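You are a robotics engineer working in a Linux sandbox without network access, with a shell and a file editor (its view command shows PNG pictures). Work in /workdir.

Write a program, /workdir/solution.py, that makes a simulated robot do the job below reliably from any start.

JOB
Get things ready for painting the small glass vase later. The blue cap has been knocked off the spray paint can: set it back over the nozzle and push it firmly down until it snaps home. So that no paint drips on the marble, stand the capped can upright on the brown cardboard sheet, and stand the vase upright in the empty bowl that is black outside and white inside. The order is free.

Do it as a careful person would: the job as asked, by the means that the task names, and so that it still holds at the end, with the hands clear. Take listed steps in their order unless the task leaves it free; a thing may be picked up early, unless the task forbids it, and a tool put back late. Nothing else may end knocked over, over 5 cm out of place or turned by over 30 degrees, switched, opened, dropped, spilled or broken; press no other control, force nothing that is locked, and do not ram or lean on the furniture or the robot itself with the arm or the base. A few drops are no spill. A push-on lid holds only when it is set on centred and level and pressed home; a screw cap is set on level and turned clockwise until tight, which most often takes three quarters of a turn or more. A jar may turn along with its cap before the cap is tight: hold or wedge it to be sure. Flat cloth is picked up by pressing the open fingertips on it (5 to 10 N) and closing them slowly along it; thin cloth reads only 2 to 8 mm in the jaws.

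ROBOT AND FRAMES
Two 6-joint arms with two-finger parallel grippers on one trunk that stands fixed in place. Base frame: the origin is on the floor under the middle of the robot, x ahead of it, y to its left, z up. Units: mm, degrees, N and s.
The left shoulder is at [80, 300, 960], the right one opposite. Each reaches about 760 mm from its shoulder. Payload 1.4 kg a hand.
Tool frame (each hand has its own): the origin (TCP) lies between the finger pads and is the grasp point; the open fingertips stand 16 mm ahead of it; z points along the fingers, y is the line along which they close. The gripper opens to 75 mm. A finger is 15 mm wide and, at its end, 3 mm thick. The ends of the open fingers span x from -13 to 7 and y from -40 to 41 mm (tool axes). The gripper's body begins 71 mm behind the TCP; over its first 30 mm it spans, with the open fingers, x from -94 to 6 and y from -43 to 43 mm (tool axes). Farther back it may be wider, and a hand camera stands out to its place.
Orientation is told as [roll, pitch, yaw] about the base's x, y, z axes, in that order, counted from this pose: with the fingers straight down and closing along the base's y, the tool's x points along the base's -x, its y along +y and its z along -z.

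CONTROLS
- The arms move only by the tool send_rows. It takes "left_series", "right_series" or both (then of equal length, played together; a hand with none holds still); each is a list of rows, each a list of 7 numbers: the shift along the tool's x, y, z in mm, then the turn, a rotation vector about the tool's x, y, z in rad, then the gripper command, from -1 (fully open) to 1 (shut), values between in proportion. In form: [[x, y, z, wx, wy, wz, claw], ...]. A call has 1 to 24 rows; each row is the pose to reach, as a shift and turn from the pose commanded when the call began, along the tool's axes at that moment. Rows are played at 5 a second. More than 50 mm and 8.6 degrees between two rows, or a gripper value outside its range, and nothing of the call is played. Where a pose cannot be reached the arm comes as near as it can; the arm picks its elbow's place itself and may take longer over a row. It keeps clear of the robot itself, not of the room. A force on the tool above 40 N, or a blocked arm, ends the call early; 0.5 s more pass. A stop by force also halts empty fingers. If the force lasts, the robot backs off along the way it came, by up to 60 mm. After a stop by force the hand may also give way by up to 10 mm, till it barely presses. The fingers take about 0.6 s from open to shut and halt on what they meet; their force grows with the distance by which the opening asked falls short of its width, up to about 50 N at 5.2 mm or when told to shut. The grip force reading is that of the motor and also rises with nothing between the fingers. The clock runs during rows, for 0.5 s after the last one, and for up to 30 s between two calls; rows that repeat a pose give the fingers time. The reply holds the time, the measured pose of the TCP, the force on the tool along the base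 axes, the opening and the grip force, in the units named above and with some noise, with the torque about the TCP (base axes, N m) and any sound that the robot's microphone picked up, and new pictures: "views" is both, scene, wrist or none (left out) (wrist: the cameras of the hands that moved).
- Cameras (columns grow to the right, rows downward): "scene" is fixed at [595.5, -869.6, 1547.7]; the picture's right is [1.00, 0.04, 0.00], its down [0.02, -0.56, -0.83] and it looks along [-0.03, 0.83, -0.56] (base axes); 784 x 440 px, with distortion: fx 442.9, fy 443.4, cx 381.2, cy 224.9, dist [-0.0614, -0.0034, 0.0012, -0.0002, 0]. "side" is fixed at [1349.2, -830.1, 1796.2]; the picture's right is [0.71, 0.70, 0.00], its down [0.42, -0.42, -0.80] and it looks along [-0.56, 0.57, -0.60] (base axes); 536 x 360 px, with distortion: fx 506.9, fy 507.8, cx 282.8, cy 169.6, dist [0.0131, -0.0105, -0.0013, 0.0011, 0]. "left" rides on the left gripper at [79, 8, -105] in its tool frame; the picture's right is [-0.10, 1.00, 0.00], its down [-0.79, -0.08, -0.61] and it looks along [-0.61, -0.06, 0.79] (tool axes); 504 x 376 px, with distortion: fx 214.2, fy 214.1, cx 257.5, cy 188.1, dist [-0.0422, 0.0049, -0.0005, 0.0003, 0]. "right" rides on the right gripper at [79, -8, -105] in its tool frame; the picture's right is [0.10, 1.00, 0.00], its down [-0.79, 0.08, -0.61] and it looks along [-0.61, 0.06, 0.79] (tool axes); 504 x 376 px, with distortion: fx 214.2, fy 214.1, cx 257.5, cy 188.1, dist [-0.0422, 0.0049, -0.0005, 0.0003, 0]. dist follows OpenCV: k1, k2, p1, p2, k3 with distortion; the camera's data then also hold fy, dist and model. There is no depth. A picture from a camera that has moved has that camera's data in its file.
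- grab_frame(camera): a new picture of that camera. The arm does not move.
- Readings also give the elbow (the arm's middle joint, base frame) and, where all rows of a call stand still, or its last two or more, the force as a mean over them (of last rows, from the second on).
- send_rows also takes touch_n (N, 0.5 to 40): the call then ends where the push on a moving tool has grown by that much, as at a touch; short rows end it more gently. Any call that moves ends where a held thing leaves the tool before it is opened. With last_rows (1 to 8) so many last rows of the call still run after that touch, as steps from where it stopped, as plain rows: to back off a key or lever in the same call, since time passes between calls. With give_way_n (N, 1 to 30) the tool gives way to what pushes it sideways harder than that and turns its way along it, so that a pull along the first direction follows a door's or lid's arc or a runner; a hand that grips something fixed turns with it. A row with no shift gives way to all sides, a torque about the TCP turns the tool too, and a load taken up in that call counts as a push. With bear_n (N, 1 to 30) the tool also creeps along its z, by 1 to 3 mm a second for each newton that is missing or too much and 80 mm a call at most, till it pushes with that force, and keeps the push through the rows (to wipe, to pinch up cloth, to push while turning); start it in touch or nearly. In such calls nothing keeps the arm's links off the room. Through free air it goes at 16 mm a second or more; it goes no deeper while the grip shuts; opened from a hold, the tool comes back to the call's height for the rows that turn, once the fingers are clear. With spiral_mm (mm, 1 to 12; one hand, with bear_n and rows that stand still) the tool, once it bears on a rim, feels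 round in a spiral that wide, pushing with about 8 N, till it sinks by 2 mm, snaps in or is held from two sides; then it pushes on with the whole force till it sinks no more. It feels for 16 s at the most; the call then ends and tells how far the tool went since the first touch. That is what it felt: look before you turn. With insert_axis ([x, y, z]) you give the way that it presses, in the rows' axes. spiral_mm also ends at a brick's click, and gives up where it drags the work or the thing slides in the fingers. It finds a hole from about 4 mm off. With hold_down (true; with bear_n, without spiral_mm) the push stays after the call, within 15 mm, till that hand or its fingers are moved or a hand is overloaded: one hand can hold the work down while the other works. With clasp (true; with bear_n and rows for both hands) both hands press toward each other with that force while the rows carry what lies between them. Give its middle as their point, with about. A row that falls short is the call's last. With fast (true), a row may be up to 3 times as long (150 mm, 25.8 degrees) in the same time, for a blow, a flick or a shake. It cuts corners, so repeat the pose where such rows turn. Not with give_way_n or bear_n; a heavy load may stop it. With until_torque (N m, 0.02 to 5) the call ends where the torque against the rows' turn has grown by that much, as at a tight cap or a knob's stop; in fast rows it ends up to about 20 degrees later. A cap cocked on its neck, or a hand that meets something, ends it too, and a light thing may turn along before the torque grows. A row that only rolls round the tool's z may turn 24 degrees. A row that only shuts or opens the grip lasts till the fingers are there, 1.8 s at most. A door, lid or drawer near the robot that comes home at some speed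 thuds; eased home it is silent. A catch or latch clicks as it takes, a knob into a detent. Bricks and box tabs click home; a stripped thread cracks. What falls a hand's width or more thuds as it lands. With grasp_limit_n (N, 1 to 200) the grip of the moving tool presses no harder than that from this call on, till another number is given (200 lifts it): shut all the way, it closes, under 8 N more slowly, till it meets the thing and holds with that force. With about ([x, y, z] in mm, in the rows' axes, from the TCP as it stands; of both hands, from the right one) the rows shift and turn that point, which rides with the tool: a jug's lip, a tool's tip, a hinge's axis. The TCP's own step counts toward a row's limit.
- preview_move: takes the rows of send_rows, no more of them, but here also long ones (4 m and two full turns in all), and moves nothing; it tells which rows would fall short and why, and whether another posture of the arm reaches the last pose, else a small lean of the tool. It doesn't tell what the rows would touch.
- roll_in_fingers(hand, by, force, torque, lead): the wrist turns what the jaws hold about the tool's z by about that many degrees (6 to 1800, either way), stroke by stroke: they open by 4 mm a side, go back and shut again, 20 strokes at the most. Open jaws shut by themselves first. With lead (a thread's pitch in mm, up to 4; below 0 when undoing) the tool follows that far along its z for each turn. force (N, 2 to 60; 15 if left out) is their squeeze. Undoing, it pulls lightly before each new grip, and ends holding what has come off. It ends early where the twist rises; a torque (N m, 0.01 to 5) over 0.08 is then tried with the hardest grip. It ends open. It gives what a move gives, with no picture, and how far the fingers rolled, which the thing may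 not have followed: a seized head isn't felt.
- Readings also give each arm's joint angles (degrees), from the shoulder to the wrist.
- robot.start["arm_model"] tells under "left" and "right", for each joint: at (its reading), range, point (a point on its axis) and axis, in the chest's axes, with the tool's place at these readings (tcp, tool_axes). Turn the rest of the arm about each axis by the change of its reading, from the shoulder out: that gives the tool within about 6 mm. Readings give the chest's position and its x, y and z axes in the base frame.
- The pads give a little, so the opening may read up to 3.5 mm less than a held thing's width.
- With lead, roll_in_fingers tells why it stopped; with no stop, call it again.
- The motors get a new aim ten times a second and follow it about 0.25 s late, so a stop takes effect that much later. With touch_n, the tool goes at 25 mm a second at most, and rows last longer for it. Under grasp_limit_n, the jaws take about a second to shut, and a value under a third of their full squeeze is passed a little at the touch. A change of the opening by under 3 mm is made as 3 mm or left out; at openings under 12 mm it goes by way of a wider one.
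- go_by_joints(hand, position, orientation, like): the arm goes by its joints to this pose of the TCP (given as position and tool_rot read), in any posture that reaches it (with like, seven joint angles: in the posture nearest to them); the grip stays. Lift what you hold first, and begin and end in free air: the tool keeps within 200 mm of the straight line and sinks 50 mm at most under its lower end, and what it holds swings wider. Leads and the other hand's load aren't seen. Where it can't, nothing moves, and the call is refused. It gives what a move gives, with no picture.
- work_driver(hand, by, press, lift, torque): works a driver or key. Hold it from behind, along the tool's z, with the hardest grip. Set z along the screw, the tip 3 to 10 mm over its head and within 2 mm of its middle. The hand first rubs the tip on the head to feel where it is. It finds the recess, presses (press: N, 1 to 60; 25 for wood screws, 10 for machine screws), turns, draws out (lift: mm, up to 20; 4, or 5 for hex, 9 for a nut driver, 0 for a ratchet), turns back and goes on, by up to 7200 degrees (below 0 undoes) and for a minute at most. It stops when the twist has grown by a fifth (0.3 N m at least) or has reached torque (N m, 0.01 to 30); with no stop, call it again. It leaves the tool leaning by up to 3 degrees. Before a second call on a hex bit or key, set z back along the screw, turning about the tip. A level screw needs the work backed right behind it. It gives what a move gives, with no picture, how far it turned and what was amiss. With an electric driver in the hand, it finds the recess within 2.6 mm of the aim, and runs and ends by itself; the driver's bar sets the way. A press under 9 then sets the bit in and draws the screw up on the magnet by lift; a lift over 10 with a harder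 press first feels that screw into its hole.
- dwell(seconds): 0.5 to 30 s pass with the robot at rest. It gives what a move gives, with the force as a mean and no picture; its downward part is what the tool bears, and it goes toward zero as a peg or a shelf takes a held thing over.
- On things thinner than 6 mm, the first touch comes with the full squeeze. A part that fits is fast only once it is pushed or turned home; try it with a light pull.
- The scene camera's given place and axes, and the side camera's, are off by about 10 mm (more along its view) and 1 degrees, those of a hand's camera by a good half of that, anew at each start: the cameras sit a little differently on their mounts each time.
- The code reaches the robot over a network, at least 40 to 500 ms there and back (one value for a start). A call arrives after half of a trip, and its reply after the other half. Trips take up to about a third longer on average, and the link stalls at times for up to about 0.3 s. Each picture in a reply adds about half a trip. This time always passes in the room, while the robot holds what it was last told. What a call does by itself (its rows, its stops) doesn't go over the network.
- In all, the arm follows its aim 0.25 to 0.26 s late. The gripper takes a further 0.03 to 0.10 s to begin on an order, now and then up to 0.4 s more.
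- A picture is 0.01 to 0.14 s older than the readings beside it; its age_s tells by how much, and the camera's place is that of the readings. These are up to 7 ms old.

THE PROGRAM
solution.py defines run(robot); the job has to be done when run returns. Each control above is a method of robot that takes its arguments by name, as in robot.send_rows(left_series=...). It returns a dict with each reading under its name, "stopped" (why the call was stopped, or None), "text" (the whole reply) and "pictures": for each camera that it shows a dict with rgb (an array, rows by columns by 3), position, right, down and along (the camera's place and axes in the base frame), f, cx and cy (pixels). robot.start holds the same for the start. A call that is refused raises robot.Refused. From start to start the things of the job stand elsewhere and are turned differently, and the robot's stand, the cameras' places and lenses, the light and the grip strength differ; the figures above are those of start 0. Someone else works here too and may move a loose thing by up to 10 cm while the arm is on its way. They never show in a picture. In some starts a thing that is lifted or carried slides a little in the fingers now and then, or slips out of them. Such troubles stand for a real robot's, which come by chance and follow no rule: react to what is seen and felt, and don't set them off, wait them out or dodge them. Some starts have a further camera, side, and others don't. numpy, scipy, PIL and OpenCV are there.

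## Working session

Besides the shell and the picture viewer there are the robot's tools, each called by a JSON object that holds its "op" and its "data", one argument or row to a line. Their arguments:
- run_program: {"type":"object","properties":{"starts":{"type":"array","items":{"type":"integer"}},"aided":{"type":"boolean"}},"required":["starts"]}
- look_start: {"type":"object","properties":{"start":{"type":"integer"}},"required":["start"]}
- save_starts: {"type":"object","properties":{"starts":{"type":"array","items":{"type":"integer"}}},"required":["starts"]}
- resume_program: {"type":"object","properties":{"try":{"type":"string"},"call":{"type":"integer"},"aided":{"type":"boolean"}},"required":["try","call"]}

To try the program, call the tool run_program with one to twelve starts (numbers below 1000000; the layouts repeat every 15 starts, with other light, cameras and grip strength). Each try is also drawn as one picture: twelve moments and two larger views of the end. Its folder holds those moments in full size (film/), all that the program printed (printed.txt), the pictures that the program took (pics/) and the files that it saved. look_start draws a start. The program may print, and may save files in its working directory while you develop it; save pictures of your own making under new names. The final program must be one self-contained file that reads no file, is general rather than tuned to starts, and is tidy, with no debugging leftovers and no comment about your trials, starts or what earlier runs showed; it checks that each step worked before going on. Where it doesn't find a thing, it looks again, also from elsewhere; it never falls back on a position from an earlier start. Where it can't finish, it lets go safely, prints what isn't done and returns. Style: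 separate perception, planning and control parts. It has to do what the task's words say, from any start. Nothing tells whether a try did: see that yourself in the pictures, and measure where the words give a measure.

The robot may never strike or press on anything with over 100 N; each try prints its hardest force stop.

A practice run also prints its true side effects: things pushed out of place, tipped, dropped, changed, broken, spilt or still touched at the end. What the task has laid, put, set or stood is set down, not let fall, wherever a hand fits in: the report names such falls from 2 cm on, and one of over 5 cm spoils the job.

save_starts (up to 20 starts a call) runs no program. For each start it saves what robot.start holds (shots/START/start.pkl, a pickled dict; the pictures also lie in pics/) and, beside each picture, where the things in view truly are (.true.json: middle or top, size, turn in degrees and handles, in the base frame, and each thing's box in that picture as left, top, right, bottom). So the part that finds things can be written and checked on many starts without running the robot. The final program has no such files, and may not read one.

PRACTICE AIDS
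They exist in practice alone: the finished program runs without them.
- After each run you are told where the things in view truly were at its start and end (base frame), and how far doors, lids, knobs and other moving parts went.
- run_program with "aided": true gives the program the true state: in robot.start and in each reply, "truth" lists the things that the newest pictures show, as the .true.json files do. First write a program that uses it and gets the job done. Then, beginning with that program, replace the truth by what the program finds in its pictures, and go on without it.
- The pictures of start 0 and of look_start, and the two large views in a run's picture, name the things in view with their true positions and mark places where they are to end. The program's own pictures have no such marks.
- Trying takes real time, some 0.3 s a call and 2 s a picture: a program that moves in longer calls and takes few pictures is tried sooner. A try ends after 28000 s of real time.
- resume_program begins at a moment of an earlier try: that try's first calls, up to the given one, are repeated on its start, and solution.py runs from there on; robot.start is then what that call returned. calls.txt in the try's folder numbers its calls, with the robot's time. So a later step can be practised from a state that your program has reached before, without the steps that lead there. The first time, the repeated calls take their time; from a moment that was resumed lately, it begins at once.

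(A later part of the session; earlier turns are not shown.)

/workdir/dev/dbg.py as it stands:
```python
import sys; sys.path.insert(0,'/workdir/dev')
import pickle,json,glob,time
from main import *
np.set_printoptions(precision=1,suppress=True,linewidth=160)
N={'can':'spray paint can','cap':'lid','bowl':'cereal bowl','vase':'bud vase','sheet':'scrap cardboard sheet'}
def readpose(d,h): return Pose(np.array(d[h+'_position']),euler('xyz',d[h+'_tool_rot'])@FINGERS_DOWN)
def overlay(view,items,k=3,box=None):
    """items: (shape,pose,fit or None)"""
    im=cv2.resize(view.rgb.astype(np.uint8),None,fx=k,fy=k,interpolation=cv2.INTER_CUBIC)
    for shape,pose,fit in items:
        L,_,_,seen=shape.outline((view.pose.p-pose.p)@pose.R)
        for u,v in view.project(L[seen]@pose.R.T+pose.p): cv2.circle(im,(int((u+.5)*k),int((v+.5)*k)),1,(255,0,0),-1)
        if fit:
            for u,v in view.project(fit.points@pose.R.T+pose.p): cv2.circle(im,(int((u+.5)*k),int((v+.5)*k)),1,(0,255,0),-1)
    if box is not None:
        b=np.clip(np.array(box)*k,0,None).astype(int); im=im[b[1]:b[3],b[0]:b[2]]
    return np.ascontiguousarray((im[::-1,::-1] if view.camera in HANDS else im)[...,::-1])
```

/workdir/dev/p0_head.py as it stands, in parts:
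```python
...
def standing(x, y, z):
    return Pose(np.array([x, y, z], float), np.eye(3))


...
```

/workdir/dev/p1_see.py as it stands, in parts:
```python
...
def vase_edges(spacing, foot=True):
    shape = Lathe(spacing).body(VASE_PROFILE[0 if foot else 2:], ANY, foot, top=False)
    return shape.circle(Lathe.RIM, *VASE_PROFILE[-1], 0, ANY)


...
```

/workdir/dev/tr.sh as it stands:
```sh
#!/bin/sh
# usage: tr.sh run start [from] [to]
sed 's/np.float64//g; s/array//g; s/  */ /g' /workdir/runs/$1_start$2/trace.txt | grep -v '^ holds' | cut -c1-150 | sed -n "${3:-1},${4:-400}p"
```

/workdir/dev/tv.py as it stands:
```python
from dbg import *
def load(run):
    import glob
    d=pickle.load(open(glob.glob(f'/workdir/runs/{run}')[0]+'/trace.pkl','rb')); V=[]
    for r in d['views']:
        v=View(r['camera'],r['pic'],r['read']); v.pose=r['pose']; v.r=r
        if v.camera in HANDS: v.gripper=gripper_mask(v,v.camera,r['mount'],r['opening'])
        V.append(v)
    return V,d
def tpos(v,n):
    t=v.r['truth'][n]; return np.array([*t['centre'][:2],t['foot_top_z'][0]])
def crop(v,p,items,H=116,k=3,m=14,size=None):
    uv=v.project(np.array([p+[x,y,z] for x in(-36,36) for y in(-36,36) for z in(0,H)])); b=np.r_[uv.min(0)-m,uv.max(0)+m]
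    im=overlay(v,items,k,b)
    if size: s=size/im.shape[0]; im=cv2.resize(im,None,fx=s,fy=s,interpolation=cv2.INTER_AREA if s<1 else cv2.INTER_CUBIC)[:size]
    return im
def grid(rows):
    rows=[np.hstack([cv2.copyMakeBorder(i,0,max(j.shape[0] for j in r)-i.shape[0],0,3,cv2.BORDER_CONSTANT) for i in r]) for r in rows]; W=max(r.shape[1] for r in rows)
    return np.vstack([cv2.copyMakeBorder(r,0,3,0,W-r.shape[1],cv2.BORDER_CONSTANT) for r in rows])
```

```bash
s=s[:i]+'''    return pose if back < 90 else aimed(pose, place - thing.radius * heading(way.azimuth), 37)


'''+s[j:]
open('/workdir/dev/p3_plan.py','w').write(s)
s=open('/workdir/dev/trace.py').read()
s=sub(s,"N={'can':'spray paint can',","N={'can':'spray paint can','capped can':'spray paint can',")
s=sub(s,"wrap(M,'fit_pose',sup)","""wrap(M,'fit_pose',sup)
wrap(M,'match_glass',lambda r,*a,**k:STATE.update(sup=r[1],gl=r[0].p))
wrap(M,'find_glass',lambda r,*a,**k:STATE.update(riv=' rival %.2f %s'%(r[1],r[0][:2])))""")
s=sub(s,"def clr(*a,**k): STATE['sup']=0","def clr(*a,**k): STATE['sup']=0; STATE['riv']=''")
i=s.index("wrap(M.Scene,'spot'"); j=s.index("wrap(M.Scene,'in_hand'")
s=s[:i]+"""wrap(M.Scene,'sight',lambda r,s,t,v,*a,**k:log(f"    v{len(VIEWS)-1} {v.camera[:2]} sight",t.name,'%.2f'%STATE['sup'],r and r.p,tr(t.name),STATE['riv']),clr)
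wrap(M.Scene,'vase_in_bowl',lambda r,s,*a:log('    vase_in_bowl',r,STATE['riv'],tr('vase')),clr)
wrap(M.Planner,'route',lambda r,s,h,a,b,t,*k:len(r)>1 and log('    route',t and t.name,a.p.round(),*[p.p.round() for p in r]))
"""+s[j:]
s=sub(s,"s.poses[t].p if t in s.poses else None,tr(t.name)))","s.poses[t].p if t in s.poses else None,tr(t.name),STATE['riv']),clr)")
s=sub(s,"P(s.poses.get(M.CAP)),","")
s=sub(s,"'release',","'release','is_low','look_from','fixed_views','seat','has_snapped','cap_can','can_on_sheet',")
s=sub(s,"""f"true {t['centre'][:2]} foot {t.get('foot_top_z',[0])[0]} tilt {t.get('tilt')}\"""","""f"T {t['centre'][0]:.0f},{t['centre'][1]:.0f},{t.get('foot_top_z',[0])[0]:.0f} /{t.get('tilt')}\"""")
s=sub(s,"for n in N]","for n in N if n!='capped can']")
open('/workdir/dev/trace.py','w').write(s)
EOF
sh build.sh; cp trace.py ../solution.py; cat > a7.py <<'EOF'
from a4 import *
class L: readings={'pictures':{}}
rng=np.random.default_rng(0); out=[]
off={'015_start4':(2,-2),'016_start0':(3,7),'016_start3':(6,8),'016_start7':(4,0),'016_start13':(2,3)}
for run,i,r,p,pitch in S[::2]:
    v=mk(r); sc=Scene(L); uv=v.project(p[None])[0]
    if uv[1]<-45: continue
    base=p+[*off.get(run,(0,0)),0]; f=unit((p-v.pose.p)*[1,1,0]); res=[]
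    for d in (rng.normal(0,4,2),*[rng.uniform(30,100)*heading(rng.uniform(0,360))[:2] for _ in range(2)]):
        sc.poses={VASE:standing(*(base+[*d,0])),BOWL:standing(*tpos(v,'bowl'))}
        g=sc.sight(VASE,v); s=match_glass(v,sc.poses[VASE],(10,10,4))[1]
        res.append('%.0f→%s %.2f'%(np.hypot(*d),'None' if g is None else '%.0f,%.0f'%((g.p-base)@f,(g.p-base)@np.cross(UP,f)),s))
    print(run[4:],i,'d%.0f'%gap(p,v.pose.p),*res,sep=' | ')
EOF
time python3 a7.py
```

```text
start4 | 31 | d374 | 1→-2,-3 0.43 | 33→None 0.08 | 87→87,-3 0.40
start4 | 33 | d261 | 6→-3,-1 0.55 | 68→65,-1 0.47 | 87→None 0.12
start4 | 35 | d168 | 9→-4,0 0.64 | 81→None 0.07 | 90→None 0.06
start4 | 45 | d326 | 4→-1,-2 0.47 | 32→None 0.10 | 77→None 0.15
start4 | 47 | d208 | 4→-2,-3 0.62 | 100→None 0.02 | 78→None -0.02
start0 | 89 | d305 | 4→-0,0 0.59 | 39→None 0.28 | 67→None 0.22
start0 | 96 | d289 | 3→1,-1 0.50 | 95→None 0.22 | 70→None 0.23
start1 | 90 | d235 | 6→1,-1 0.56 | 57→None 0.37 | 46→None 0.09
start1 | 93 | d214 | 9→3,1 0.64 | 85→None 0.07 | 91→None 0.05
start1 | 95 | d116 | 5→-1,0 0.63 | 62→None 0.16 | 46→None 0.08
start1 | 106 | d255 | 5→3,-2 0.51 | 36→None 0.13 | 51→None 0.12
start1 | 121 | d307 | 8→-0,0 0.55 | 56→None 0.35 | 74→None 0.29
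start1 | 123 | d218 | 5→2,-0 0.66 | 65→None 0.12 | 73→None 0.08
start1 | 125 | d116 | 5→-2,1 0.65 | 83→None 0.11 | 67→None 0.15
start1 | 138 | d259 | 5→-3,0 0.53 | 80→None 0.03 | 38→None 0.12
start1 | 140 | d171 | 7→-2,0 0.61 | 31→18,2 0.47 | 99→None 0.07
start3 | 41 | d314 | 4→2,0 0.58 | 92→None 0.14 | 64→None 0.22
start3 | 43 | d298 | 4→3,-0 0.61 | 49→None 0.19 | 61→58,-2 0.59
start3 | 45 | d219 | 4→4,0 0.62 | 73→None 0.12 | 80→None 0.10
start3 | 47 | d114 | 1→5,1 0.54 | 95→None 0.09 | 89→None 0.07
start7 | 35 | d316 | 6→4,-2 0.58 | 98→None 0.10 | 48→None 0.03
start7 | 38 | d270 | 3→1,-4 0.62 | 39→None 0.08 | 71→None 0.00
start7 | 44 | d205 | 6→3,-3 0.60 | 50→None 0.21 | 87→None -0.02
start7 | 48 | d181 | 7→2,-0 0.63 | 69→None -0.04 | 89→None 0.12
start13 | 99 | d269 | 2→-2,-0 0.57 | 33→None 0.34 | 59→None 0.16
start13 | 101 | d302 | 3→1,-0 0.51 | 36→None 0.14 | 49→None 0.24
start13 | 103 | d213 | 2→1,-2 0.55 | 91→None 0.04 | 57→None 0.30
start13 | 105 | d113 | 10→-4,1 0.54 | 84→None 0.07 | 49→None 0.17
start13 | 119 | d213 | 0→-0,-2 0.55 | 54→None 0.21 | 52→None 0.12
start13 | 133 | d307 | 4→-4,0 0.48 | 77→None 0.33 | 95→None 0.24
start13 | 135 | d213 | 9→2,0 0.53 | 40→None 0.10 | 80→None 0.11
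start13 | 137 | d116 | 2→-5,2 0.60 | 69→None 0.14 | 44→None 0.20
start13 | 150 | d268 | 8→-1,-3 0.57 | 99→None 0.12 | 30→None 0.22
start13 | 152 | d154 | 8→-3,-2 0.58 | 52→None 0.06 | 77→None 0.08
start13 | 155 | d215 | 7→1,0 0.52 | 97→None 0.02 | 65→None 0.08
real	4m44.595s
user	4m13.632s
sys	0m23.225s
```

{"op": "run_program", "data": {
  "starts": [1,0,7,11,5,8],
  "aided": true
}}

```text
start 1: the program ran to its end; ended at 323 s after 205 calls; force stops 0; side effects: none; picture: runs/017_start1/film.png
truly, at the start (base frame, mm): spray paint can middle [493.0, -118.0, 998.0], turned 122.0 degrees; spray card top [645.0, -345.0, 913.0], turned 0.0 degrees; bud vase middle [488.0, 81.0, 968.0], turned -139.0 degrees; cereal bowl middle [696.0, 52.0, 944.0], turned 177.0 degrees; scrap cardboard sheet middle [645.0, -345.0, 912.0], turned 0.0 degrees; spray button middle [493.0, -118.0, 1096.0], slid to -0.0 (shut 0.0, open 3.0); lid middle [570.0, -20.0, 933.0], turned -90.0 degrees; top tool unit drawer middle [699.0, -567.0, 771.0], slid to 0.0 (shut 0.0, open 475.0); left pot cupboard door middle [502.0, 381.0, 484.0], turned to 0.0 degrees (shut 0.0, open 108.0); potting scoop middle [600.0, -700.0, 931.0], turned 0.0 degrees
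truly, at the end (base frame, mm): spray paint can middle [595.0, -343.0, 1002.0], turned 94.0 degrees; spray card top [645.0, -345.0, 913.0], turned 0.0 degrees; bud vase middle [685.0, 50.0, 976.0], turned -135.0 degrees; cereal bowl middle [696.0, 52.0, 944.0], turned 177.0 degrees; lid middle [595.0, -343.0, 1091.0], turned -120.0 degrees; scrap cardboard sheet middle [645.0, -345.0, 912.0], turned 0.0 degrees
truly, parts that move: spray button slides from 0 (shut) to 3 (open) mm: -0 at the start, -0 to -0 on the way, -0 at the end; top tool unit drawer slides from 0 (shut) to 475 (open) mm: 0 at the start, 0 to 0 on the way, 0 at the end; left pot cupboard door turns from 0 (shut) to 108 (open) degrees: 0 at the start, 0 to 0 on the way, 0 at the end; kitchen scale tare button slides from 0 (shut) to 2 (open) mm: -0 at the start, -0 to -0 on the way, -0 at the end
>> 139 ['heard: snap']

start 0: the program ran to its end; ended at 262 s after 190 calls; force stops 0; side effects: none; picture: runs/017_start0/film.png
truly, at the start (base frame, mm): spray paint can middle [724.0, -92.0, 998.0], turned 108.0 degrees; spray card top [655.0, -349.0, 913.0], turned -175.0 degrees; bud vase middle [530.0, 47.0, 968.0], turned 87.0 degrees; cereal bowl middle [770.0, 229.0, 944.0], turned 3.0 degrees; scrap cardboard sheet middle [655.0, -349.0, 912.0], turned -175.0 degrees; lid middle [620.0, -20.0, 933.0], turned -90.0 degrees; left pot cupboard door middle [552.0, 381.0, 484.0], turned to 0.0 degrees (shut 0.0, open 108.0); spray button middle [724.0, -92.0, 1096.0], slid to -0.0 (shut 0.0, open 3.0)
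truly, at the end (base frame, mm): spray paint can middle [602.0, -318.0, 1002.0], turned 89.0 degrees; spray card top [655.0, -349.0, 913.0], turned -175.0 degrees; bud vase middle [530.0, 47.0, 968.0], turned 87.0 degrees; cereal bowl middle [770.0, 229.0, 944.0], turned 3.0 degrees; spray button middle [602.0, -318.0, 1100.0], slid to -0.0 (shut 0.0, open 3.0); lid middle [602.0, -318.0, 1091.0], turned -139.0 degrees; scrap cardboard sheet middle [655.0, -349.0, 912.0], turned -175.0 degrees
truly, parts that move: left pot cupboard door turns from 0 (shut) to 108 (open) degrees: 0 at the start, 0 to 0 on the way, 0 at the end; spray button slides from 0 (shut) to 3 (open) mm: -0 at the start, -0 to -0 on the way, -0 at the end; top tool unit drawer slides from 0 (shut) to 475 (open) mm: 0 at the start, 0 to 0 on the way, 0 at the end; kitchen scale tare button slides from 0 (shut) to 2 (open) mm: -0 at the start, -0 to -0 on the way, -0 at the end
>> 152 ['heard: snap']
no hand can take the vase where it stands
no hand can take the vase where it stands
no hand can take the vase where it stands
no hand can take the vase where it stands
no hand can take the vase where it stands
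no hand can take the vase where it stands
no hand can take the vase where it stands
Not done: no hand can take the vase where it stands

start 7: the program ran to its end; ended at 368 s after 252 calls; force stops 0; side effects: none; picture: runs/017_start7/film.png
truly, at the start (base frame, mm): spray paint can middle [558.0, -64.0, 998.0], turned 59.0 degrees; spray card top [713.0, -317.0, 913.0], turned -178.0 degrees; bud vase middle [534.0, 220.0, 968.0], turned -135.0 degrees; cereal bowl middle [711.0, 260.0, 944.0], turned 36.0 degrees; scrap cardboard sheet middle [713.0, -317.0, 912.0], turned -178.0 degrees; spray button middle [558.0, -64.0, 1096.0], slid to -0.0 (shut 0.0, open 3.0); lid middle [620.0, 30.0, 933.0], turned -90.0 degrees; potting scoop middle [650.0, -650.0, 931.0], turned 0.0 degrees; top tool unit drawer middle [749.0, -517.0, 771.0], slid to 0.0 (shut 0.0, open 475.0)
truly, at the end (base frame, mm): spray paint can middle [711.0, -313.0, 1002.0], turned 32.0 degrees; spray card top [713.0, -317.0, 913.0], turned -178.0 degrees; bud vase middle [713.0, 251.0, 976.0], turned -129.0 degrees; cereal bowl middle [711.0, 260.0, 944.0], turned 36.0 degrees; lid middle [711.0, -313.0, 1091.0], turned -122.0 degrees; scrap cardboard sheet middle [713.0, -317.0, 912.0], turned -178.0 degrees
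truly, parts that move: spray button slides from 0 (shut) to 3 (open) mm: -0 at the start, -0 to -0 on the way, -0 at the end; top tool unit drawer slides from 0 (shut) to 475 (open) mm: 0 at the start, 0 to 0 on the way, 0 at the end; kitchen scale tare button slides from 0 (shut) to 2 (open) mm: -0 at the start, -0 to -0 on the way, -0 at the end
>> 142 ['heard: snap']

start 11: the program ran to its end; ended at 314 s after 208 calls; force stops 0; side effects: none; picture: runs/017_start11/film.png
truly, at the start (base frame, mm): spray paint can middle [563.0, 25.0, 998.0], turned 22.0 degrees; spray card top [483.0, -223.0, 913.0], turned -3.0 degrees; bud vase middle [389.0, 234.0, 968.0], turned 123.0 degrees; cereal bowl middle [546.0, 240.0, 944.0], turned -4.0 degrees; lid middle [420.0, 130.0, 933.0], turned -90.0 degrees; potting scoop middle [450.0, -550.0, 931.0], turned 0.0 degrees; scrap cardboard sheet middle [483.0, -223.0, 912.0], turned -3.0 degrees; spray button middle [563.0, 25.0, 1096.0], slid to -0.0 (shut 0.0, open 3.0); kitchen scale tare button middle [624.0, -535.0, 929.0], slid to -0.0 (shut 0.0, open 2.0); top tool unit drawer middle [549.0, -417.0, 771.0], slid to 0.0 (shut 0.0, open 475.0); ball of twine middle [620.0, -660.0, 945.0], turned -90.0 degrees
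truly, at the end (base frame, mm): spray paint can middle [480.0, -224.0, 1002.0], turned 1.0 degrees; spray card top [483.0, -223.0, 913.0], turned -3.0 degrees; bud vase middle [557.0, 240.0, 976.0], turned 116.0 degrees; cereal bowl middle [546.0, 240.0, 944.0], turned -4.0 degrees; lid middle [480.0, -224.0, 1091.0], turned -128.0 degrees; scrap cardboard sheet middle [483.0, -223.0, 912.0], turned -3.0 degrees; potting scoop middle [450.0, -550.0, 931.0], turned 0.0 degrees; kitchen scale tare button middle [624.0, -535.0, 929.0], slid to -0.0 (shut 0.0, open 2.0); clay plant pot middle [680.0, 550.0, 969.0], turned -90.0 degrees
truly, parts that move: spray button slides from 0 (shut) to 3 (open) mm: -0 at the start, -0 to -0 on the way, -0 at the end; kitchen scale tare button slides from 0 (shut) to 2 (open) mm: -0 at the start, -0 to -0 on the way, -0 at the end; top tool unit drawer slides from 0 (shut) to 475 (open) mm: 0 at the start, 0 to 0 on the way, 0 at the end
>> 124 ['heard: snap']
>> 131 ['right hand out of reach, approached as far as the arm can: row 6 (row 6: joint 4 at its end (1 is at the shoulder); short by 4.0 mm and 2.0 degrees)']
the right hand fell short of a pose
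>> 134 ['right hand out of reach, approached as far as the arm can: row 6 (row 6: joint 4 at its end (1 is at the shoulder); short by 5.0 mm and 2.0 degrees)']
the right hand fell short of a pose
>> 137 ['right hand out of reach, approached as far as the arm can: row 6 (row 6: joint 4 at its end (1 is at the shoulder); short by 4.0 mm and 2.0 degrees)']
the right hand fell short of a pose
>> 140 ['right hand out of reach, approached as far as the arm can: row 6 (row 6: joint 4 at its end (1 is at the shoulder); short by 4.0 mm and 2.0 degrees)']
the right hand fell short of a pose
>> 143 ['right hand out of reach, approached as far as the arm can: row 6 (row 6: joint 4 at its end (1 is at the shoulder); short by 5.0 mm and 2.0 degrees)']
the right hand fell short of a pose
>> 146 ['right hand out of reach, approached as far as the arm can: row 6 (row 6: joint 4 at its end (1 is at the shoulder); short by 5.0 mm and 2.0 degrees)']
the right hand fell short of a pose
>> 149 ['right hand out of reach, approached as far as the arm can: row 6 (row 6: joint 4 at its end (1 is at the shoulder); short by 5.0 mm and 2.0 degrees)']
the right hand fell short of a pose
Not done: the right hand fell short of a pose

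start 5: the program ran to its end; ended at 279 s after 203 calls; force stops 0; side effects: none; picture: runs/017_start5/film.png
truly, at the start (base frame, mm): spray paint can middle [505.0, -114.0, 998.0], turned -135.0 degrees; spray card top [645.0, -345.0, 913.0], turned 0.0 degrees; bud vase middle [520.0, 191.0, 968.0], turned -61.0 degrees; cereal bowl middle [671.0, 164.0, 944.0], turned -83.0 degrees; scrap cardboard sheet middle [645.0, -345.0, 912.0], turned 0.0 degrees; spray button middle [505.0, -114.0, 1096.0], slid to -0.0 (shut 0.0, open 3.0); lid middle [570.0, -20.0, 933.0], turned -90.0 degrees; top tool unit drawer middle [699.0, -567.0, 771.0], slid to 0.0 (shut 0.0, open 475.0); left pot cupboard door middle [502.0, 381.0, 484.0], turned to 0.0 degrees (shut 0.0, open 108.0); potting scoop middle [600.0, -700.0, 931.0], turned 0.0 degrees
truly, at the end (base frame, mm): spray paint can middle [596.0, -343.0, 1002.0], turned -162.0 degrees; spray card top [645.0, -345.0, 913.0], turned 0.0 degrees; bud vase middle [664.0, 160.0, 976.0], turned -49.0 degrees; cereal bowl middle [671.0, 164.0, 944.0], turned -83.0 degrees; lid middle [596.0, -343.0, 1091.0], turned -121.0 degrees; scrap cardboard sheet middle [645.0, -345.0, 912.0], turned 0.0 degrees
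truly, parts that move: spray button slides from 0 (shut) to 3 (open) mm: -0 at the start, -0 to -0 on the way, -0 at the end; top tool unit drawer slides from 0 (shut) to 475 (open) mm: 0 at the start, 0 to 0 on the way, 0 at the end; left pot cupboard door turns from 0 (shut) to 108 (open) degrees: 0 at the start, 0 to 0 on the way, 0 at the end; kitchen scale tare button slides from 0 (shut) to 2 (open) mm: -0 at the start, -0 to -0 on the way, -0 at the end
>> 134 ['heard: snap']

start 8: the program ran to its end; ended at 324 s after 207 calls; force stops 0; side effects: none; picture: runs/017_start8/film.png
truly, at the start (base frame, mm): spray paint can middle [550.0, -112.0, 998.0], turned 153.0 degrees; spray card top [648.0, -348.0, 913.0], turned 178.0 degrees; bud vase middle [596.0, 207.0, 968.0], turned 88.0 degrees; cereal bowl middle [751.0, 143.0, 944.0], turned 123.0 degrees; scrap cardboard sheet middle [648.0, -348.0, 912.0], turned 178.0 degrees; spray button middle [550.0, -112.0, 1096.0], slid to -0.0 (shut 0.0, open 3.0); lid middle [620.0, -20.0, 933.0], turned -90.0 degrees; left pot cupboard door middle [552.0, 381.0, 484.0], turned to 0.0 degrees (shut 0.0, open 108.0)
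truly, at the end (base frame, mm): spray paint can middle [619.0, -345.0, 1002.0], turned 127.0 degrees; spray card top [648.0, -348.0, 913.0], turned 178.0 degrees; bud vase middle [740.0, 146.0, 976.0], turned 80.0 degrees; cereal bowl middle [751.0, 143.0, 944.0], turned 123.0 degrees; lid middle [619.0, -345.0, 1091.0], turned -120.0 degrees; scrap cardboard sheet middle [648.0, -348.0, 912.0], turned 178.0 degrees
truly, parts that move: spray button slides from 0 (shut) to 3 (open) mm: -0 at the start, -0 to -0 on the way, -0 at the end; left pot cupboard door turns from 0 (shut) to 108 (open) degrees: 0 at the start, 0 to 0 on the way, 0 at the end; top tool unit drawer slides from 0 (shut) to 475 (open) mm: 0 at the start, 0 to 0 on the way, 0 at the end; kitchen scale tare button slides from 0 (shut) to 2 (open) mm: -0 at the start, -0 to -0 on the way, -0 at the end
>> 137 ['heard: snap']
```

```bash
cd /workdir; for s in 1 7 11 8; do dev/tr.sh 017 $s | awk '/stand_vase_in_bowl/{f=1} f' | grep -v "^ fetch vase\|glance\|stand_vase\|push 0\|END\|lifted\| sc sight\| si sight" | cut -c1-120; done
```

```text
 v32 le sight bowl 1.00 [692.4 51.6 910.6] T 696,52,910 /0 
 fetch left vase left p79 a-27 [call 153 t 237.7 cpu 67]
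 v33 le sight vase 0.59 [489.3 82.4 912. ] T 488,81,910 /0 rival 0.58 [492. 81.]
 v34 le sight vase 0.60 [492.6 82.8 912. ] T 488,81,910 /0 rival 0.60 [493.3 82.4]
 v35 le sight vase 0.60 [497.2 80.1 912. ] T 488,81,910 /0 rival 0.60 [497.6 79.8]
 v36 le sight vase 0.60 [494.4 80.6 913.6] T 488,81,910 /0 rival 0.58 [492.2 82.1]
 v37 le sight vase 0.55 [495. 81.4 913.6] T 488,81,910 /0 rival 0.56 [494.4 81.6]
 v38 in_hand vase sup 0.57 [493.3 81.8 940.2] lean [ 0.6 -0.2] [-0.4 -0.7 2. ] o 35.4 T 487,80,934 /1
 route vase [ 490. 84. 1027.] [ 490. 84. 1085.] [ 556. 82. 1085.] [ 622. 80. 1085.] [ 622. 80. 1085.]
 v39 in_hand vase sup 0.60 [629.6 74.8 995.9] lean [-1.9 1. ] [ 2.7 -1.4 -1.9] o 35.1 T 620,73,990 /1
 v39 le sight bowl 0.00 None T 696,52,910 /0 
 v40 in_hand vase sup 0.58 [ 693.5 51.3 1000. ] lean [-1.8 0.9] [ 2. -1.1 0.1] o 35.1 T 684,48,992 /3
 v40 le sight bowl 0.00 None T 696,52,910 /0 
 v43 in_hand vase sup 0.33 [686.1 54.5 939.3] lean [ 3.3 -2. ] [-6.1 3.3 0.2] o 35.1 T 685,49,930 /5
 v43 le sight bowl 0.00 None T 696,52,910 /0 
 set_down left left p79 a-21 [692.4 51.6 918.6] [call 192 t 298.5 cpu 84]
 push 1.5 [-0.5 -0.5 -1.1]
 v46 le sight bowl 1.00 [692.6 51.6 910.3] T 696,52,910 /0 
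 vase_in_bowl True rival 0.54 [681.6 48.6] T 685,50,918 /0
 v41 le sight bowl 0.99 [715.8 254.6 907.2] T 711,260,910 /0 
 fetch left vase left p79 a-10 [call 197 t 284.5 cpu 63]
 v42 le sight vase 0.52 [540.6 217.5 905.5] T 534,220,910 /0 rival 0.50 [540. 218.]
 v43 le sight vase 0.62 [540.4 216.5 908.7] T 534,220,910 /0 rival 0.47 [548.6 214.5]
 v44 le sight vase 0.65 [538.2 219. 908.7] T 534,220,910 /0 rival 0.65 [538.4 218.5]
 v45 le sight vase 0.62 [535.9 220.6 911.9] T 534,220,910 /0 rival 0.52 [543.2 218. ]
 v46 le sight vase 0.58 [535.9 220.6 911.9] T 534,220,910 /0 rival 0.59 [535.9 220.6]
 v47 in_hand vase sup 0.61 [541.1 218.7 946.1] lean [-0.9 0.2] [ 2.3 -0.6 0. ] o 29.5 T 537,219,942 /3
 route vase [ 534. 220. 1032.] [ 534. 220. 1081.] [ 587. 240. 1081.] [ 640. 260. 1081.] [ 640. 260. 1081.]
 v48 in_hand vase sup 0.65 [ 645.1 258.9 1003.8] lean [ 0.9 -0.3] [-3. 0.5 -0. ] o 29.5 T 643,258,998 /3
 v48 le sight bowl 0.49 None T 711,260,910 /0 
 v49 in_hand vase sup 0.65 [716.7 252.9 996.2] lean [-0.6 0.1] [0. 0. 0.] o 29.5 T 713,253,990 /2
 v49 le sight bowl 0.00 None T 711,260,910 /0 
 v52 in_hand vase sup 0.11 None None o 29.5 T 712,253,929 /3
 v52 le sight bowl 0.00 None T 711,260,910 /0 
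 set_down left left p79 a-4 [715.8 254.6 915.2] [call 239 t 346.8 cpu 81]
 push 1.5 [-0. 0.2 -1. ]
 v55 le sight bowl 1.00 [714.8 254.8 907.7] T 711,260,910 /0 
 vase_in_bowl True rival 0.49 [718.8 247.8] T 713,251,918 /0
 v31 le sight bowl 1.00 [538. 241.7 911.4] T 546,240,910 /0 
 fetch left vase left p70 a1 [call 155 t 237.3 cpu 64]
 v32 le sight vase 0.52 [381. 235. 909.3] T 389,234,910 /0 rival 0.52 [379. 235.]
 v33 le sight vase 0.65 [381. 236. 909.3] T 389,234,910 /0 rival 0.65 [381. 236.]
 v34 le sight vase 0.63 [381. 237. 907.7] T 389,234,910 /0 rival 0.61 [379. 237.]
 v35 le sight vase 0.62 [383.6 238. 907.7] T 389,234,910 /0 rival 0.62 [384. 238.]
 v36 le sight vase 0.63 [381. 238. 910.9] T 389,234,910 /0 rival 0.52 [386.6 238. ]
 v37 in_hand vase sup 0.70 [385.7 236.8 944. ] lean [-1. 0.3] [1.6 0. 0. ] o 37.8 T 390,233,942 /1
 route vase [ 378. 237. 1034.] [ 378. 237. 1090.] [ 420. 244. 1090.] [ 462. 251. 1090.] [ 462. 251. 1090.]
 v38 in_hand vase sup 0.66 [ 465.4 249.6 1000.8] lean [ 1.7 -0.2] [-3.8 0.5 0. ] o 37.8 T 475,245,998 /0
 v38 le sight bowl 0.69 [537.8 244.9 910.7] T 546,240,910 /0 
 v39 in_hand vase sup 0.65 [ 535.9 243.9 1000.1] lean [ 1.8 -0.2] [-2.3 0.3 0. ] o 37.8 T 546,237,995 /2
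 v39 le sight bowl 0.77 [538.6 246. 912. ] T 546,240,910 /0 
 v42 in_hand vase sup 0.32 [535.2 246.1 939.4] lean [ 2.1 -0.3] [-3. 0.4 0.1] o 37.8 T 549,241,932 /3
 v42 le sight bowl 0.00 None T 546,240,910 /0 
 set_down left left p70 a-7 [538.6 246. 920. ] [call 195 t 293.7 cpu 81]
 push 1.5 [-0.2 -0.4 -1.2]
 v45 le sight bowl 0.99 [537.6 241.3 911.5] T 546,240,910 /0 
 vase_in_bowl True rival 0.61 [547.6 242.3] T 557,240,918 /0
 v32 le sight bowl 0.92 [752.5 139.9 910.2] T 751,143,910 /0 
 fetch left vase left p79 a-10 [call 151 t 236.2 cpu 65]
 v33 le sight vase 0.56 [599.8 206.9 911.7] T 596,207,910 /0 rival 0.57 [602. 206.]
 v34 le sight vase 0.56 [605.3 206.8 911.7] T 596,207,910 /0 rival 0.57 [605.8 206.9]
 v35 le sight vase 0.59 [605.5 207.7 911.7] T 596,207,910 /0 rival 0.59 [607.3 206.8]
 v36 le sight vase 0.70 [602.9 208.3 913.3] T 596,207,910 /0 rival 0.60 [600.5 207.7]
 v37 le sight vase 0.53 [603.1 209.3 914.9] T 596,207,910 /0 rival 0.52 [602.9 210.3]
 v38 in_hand vase sup 0.41 [606.6 207. 946.7] lean [-0.7 0.1] [ 0.8 -0.2 0. ] o 34.7 T 600,209,940 /3
 route vase [ 601. 208. 1033.] [ 601. 208. 1085.] [ 641. 183. 1085.] [ 680. 157. 1085.] [ 680. 157. 1085.]
 v39 in_hand vase sup 0.37 [ 689.3 156.8 1001.1] lean [-2.4 0.8] [ 4.7 -0.5 0.1] o 34.7 T 679,158,993 /3
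 v39 le sight bowl 0.00 None T 751,143,910 /0 
 v40 in_hand vase sup 0.43 [759.3 140.4 996.5] lean [-3.8 1.1] [ 6.1 -0.9 0.2] o 34.7 T 747,141,985 /4
 v40 le sight bowl 0.00 None T 751,143,910 /0 
 v43 in_hand vase sup 0.27 None None o 34.6 T 744,142,929 /7
 v43 le sight bowl 0.00 None T 751,143,910 /0 
 set_down left left p79 a-13 [752.5 139.9 918.2] [call 194 t 299.9 cpu 81]
 push 1.5 [ 0.2 0.2 -1.8]
 v46 le sight bowl 1.00 [751.8 140.4 909.5] T 751,143,910 /0 
 vase_in_bowl True rival 0.36 [738.8 144.4] T 740,146,918 /0
```

```bash
cd /workdir/dev; cat > a1.py <<'EOF'
from tv import *
rows=[[],[]]
for run,ids in (('017_start1',(36,37)),('017_start8',(36,37)),('017_start7',(46,))):
    V,d=load(run)
    for i in ids:
        v=V[i]; p=V[i+1].r['poses']['vase'].p
        rows[0].append(crop(v,p,[],k=4,m=0,size=480)); 
        im=crop(v,p,[(vase_edges(1),standing(*p),None)],k=4,m=0); im=cv2.resize(im,rows[0][-1].shape[1::-1],interpolation=cv2.INTER_AREA); rows[1].append(im)
cv2.imwrite('/workdir/dev/a1.png',grid(rows)); print('ok')
EOF
python3 a1.py
```

```text
ok
```

View /workdir/dev/a1.png

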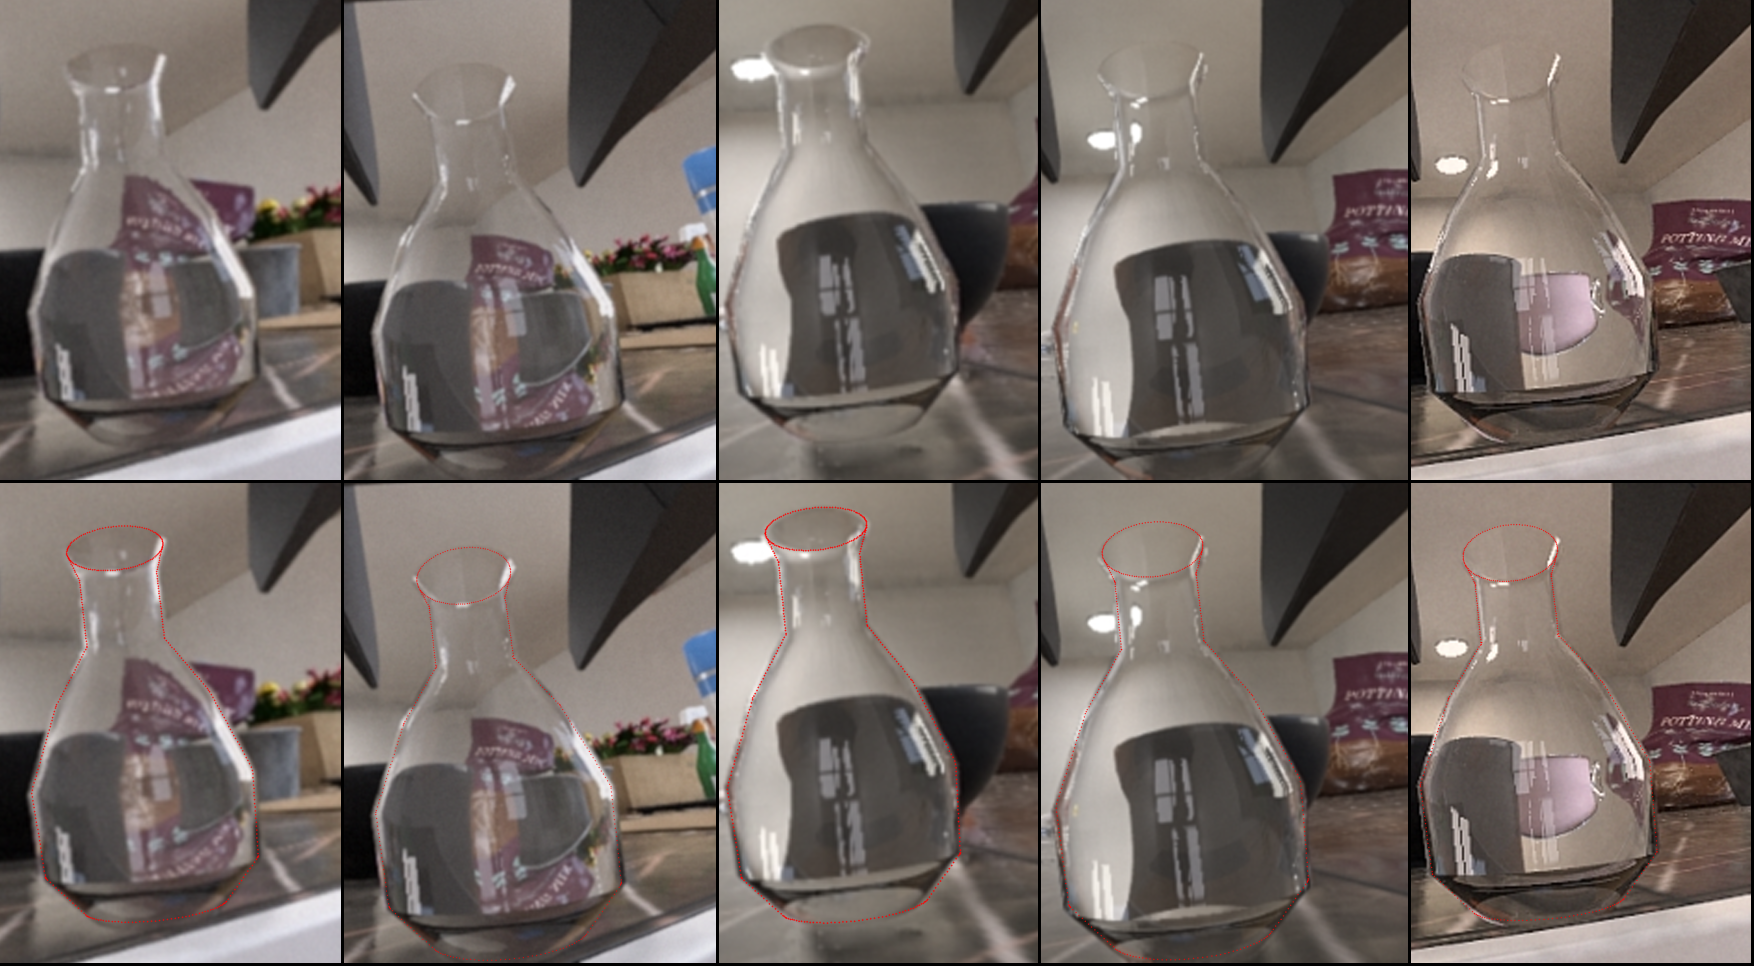

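```bash
cd /workdir/dev; wc -l p*.py trace.py; cat p0_head.py
```

```text
  164 p0_head.py
  428 p1_see.py
   62 p2_cal.py
  112 p2_scene.py
  206 p3_plan.py
  141 p4_ctl.py
  352 p5_job.py
    9 plot.py
   62 trace.py
 1536 total
"""Cap the spray can, stand it on the cardboard sheet and stand the glass vase in the bowl.

The parts, in order: geometry, perception, planning, control and the job itself.
Units are mm, degrees, N and s; places are in the robot's base frame.
"""
from collections import namedtuple
from functools import cached_property

import cv2
import numpy as np
from scipy.ndimage import gaussian_filter1d
from scipy.optimize import least_squares
from scipy.spatial.transform import Rotation

# ======================================================================================
# Geometry
# ======================================================================================

HANDS = ("left", "right")
UP = np.array([0.0, 0.0, 1.0])
FINGERS_DOWN = np.diag([-1.0, 1.0, -1.0])
MIRROR = np.diag([1.0, -1.0, 1.0])

Pose = namedtuple("Pose", "p R")


def unit(v):
    return v / (np.linalg.norm(v, axis=-1, keepdims=True) + 1e-12)


def turn(rotation_vector):
    return Rotation.from_rotvec(rotation_vector).as_matrix()


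def turn_of(matrix):
    return Rotation.from_matrix(matrix).as_rotvec()


def euler(axes, angles):
    return Rotation.from_euler(axes, angles, degrees=True).as_matrix()


def heading(azimuth):
    return np.array([np.cos(np.radians(azimuth)), np.sin(np.radians(azimuth)), 0.0])


def tool_axes(azimuth, pitch):
    """Level jaws, the fingers raised from straight down by `pitch` towards `azimuth`."""
    return euler("ZY", [azimuth, -pitch]) @ FINGERS_DOWN


def righting(axis):
    """The smallest turn that makes `axis` point up."""
    w = np.cross(axis, UP)
    return turn(unit(w) * np.arctan2(np.linalg.norm(w), axis[2]))


def lean(pose):
    return np.degrees(np.arccos(np.clip(pose.R[2, 2], -1, 1)))


def gap(a, b):
    """Distance as seen from above."""
    return np.hypot(a[0] - b[0], a[1] - b[1])


def compose(outer, inner):
    return Pose(outer.p + outer.R @ inner.p, outer.R @ inner.R)


def relative(frame, pose):
    return Pose((pose.p - frame.p) @ frame.R, frame.R.T @ pose.R)


def between(a, b, share):
    return Pose(a.p + share * (b.p - a.p), turn(share * turn_of(b.R @ a.R.T)) @ a.R)


def shifted(pose, by):
    return Pose(pose.p + by, pose.R)


def angle_between(a, b):
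    return np.degrees(np.linalg.norm(turn_of(a.R.T @ b.R)))


def standing(x, y, z):
    return Pose(np.array([x, y, z], float), np.eye(3))


def upright(pose, height):
    """The upright pose that shares the point at `height` on its z axis with `pose`."""
    return standing(*(pose.p + height * (pose.R[:, 2] - UP)))


def azimuth_of(direction):
    return np.degrees(np.arctan2(direction[1], direction[0]))


def box(*spans):
    """A grid of points; each span is (first, last, count)."""
    return np.stack(np.meshgrid(*(np.linspace(*span) for span in spans)), -1).reshape(-1, 3)


class Linkage:
    """One arm's kinematics; the left arm is the mirror image of the right."""

    BASE = np.array([60.0, -300.0, 960.0])
    SHOULDER, UPPER_ARM, FOREARM, WRIST, FOREARM_BEND = 20.0, 264.0, 252.3, 74.0, 13.76
    TCP = np.array([43.9, 0.0, 166.2])
    LOW = np.array([-90.0, -55.0, 30.0, -88.0, 2.0, -118.0])  # the elbow stays well bent
    HIGH = np.array([90.0, 118.0, 160.0, 88.0, 178.0, 118.0])
    STIFFNESS = np.array([80.0, 80.0, 80.0, 10.0, 10.0, 10.0])  # N m per rad

    def __init__(self, hand):
        self.flip = MIRROR if hand == "left" else np.eye(3)
        self.base = self.flip @ self.BASE

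    def forward(self, q):
        upper, fore = np.radians([q[1], q[1] + q[2] - self.FOREARM_BEND])
        reach = self.SHOULDER + self.UPPER_ARM * np.sin(upper) + self.FOREARM * np.sin(fore)
        rise = self.UPPER_ARM * np.cos(upper) + self.FOREARM * np.cos(fore)
        wrist = euler("ZY", [q[0], q[1] + q[2] + q[3] - 180])
        R = wrist @ euler("XZ", [90 - q[4], -q[5]]) @ FINGERS_DOWN
        p = self.BASE + reach * heading(q[0]) + rise * UP - self.WRIST * wrist[:, 2] + R @ self.TCP
        return Pose(self.flip @ p, self.flip @ R @ self.flip)

    def inverse(self, pose):
        """Joint angles for a pose; beyond the arm's length those of the stretched arm."""
        R = self.flip @ pose.R @ self.flip
        centre = self.flip @ pose.p - R @ self.TCP - self.BASE
        yaw = np.degrees(np.arctan2(centre[1], centre[0]))
        in_plane = euler("z", -yaw) @ R @ FINGERS_DOWN
        pitch, swing, roll = Rotation.from_matrix(in_plane).as_euler("YXZ", degrees=True)
        x = np.hypot(*centre[:2]) - self.SHOULDER + self.WRIST * np.sin(np.radians(pitch))
        z = centre[2] + self.WRIST * np.cos(np.radians(pitch))
        a, b = self.UPPER_ARM, self.FOREARM
        bend = np.arccos(np.clip((x * x + z * z - a * a - b * b) / (2 * a * b), -1, 1))
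        shoulder = np.degrees(np.arctan2(x, z) - np.arctan2(b * np.sin(bend), a + b * np.cos(bend)))
        elbow = np.degrees(bend) + self.FOREARM_BEND
        return np.array([yaw, shoulder, elbow, pitch + 180 - shoulder - elbow, 90 - swing, -roll])

    def slack(self, q):
        """Degrees left to the nearest end of a joint's range; negative beyond it."""
        return min((q - self.LOW).min(), (self.HIGH - q).min())

    def give(self, q, point, force):
        """Degrees by which the soft joints yield to `force` on `point` (tool frame)."""
        places = [pose.p + pose.R @ point for pose in map(self.forward, q + 0.01 * np.eye(7, 6))]
        levers = (np.array(places[:6]) - places[6]) / np.radians(0.01) / 1000
        return np.degrees(levers @ force / self.STIFFNESS)

    def true_pose(self, read, error):
        """Where the tool is, given its reading and the arm's error (6 joint offsets, 3 shifts)."""
        return shifted(self.forward(self.inverse(read) + error[:6]), error[6:])

    def joints_for(self, pose, error):
        """What the joints read when the tool truly is at `pose`."""
        return self.inverse(shifted(pose, -error[6:])) - error[:6]


LINKAGE = {hand: Linkage(hand) for hand in HANDS}
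```

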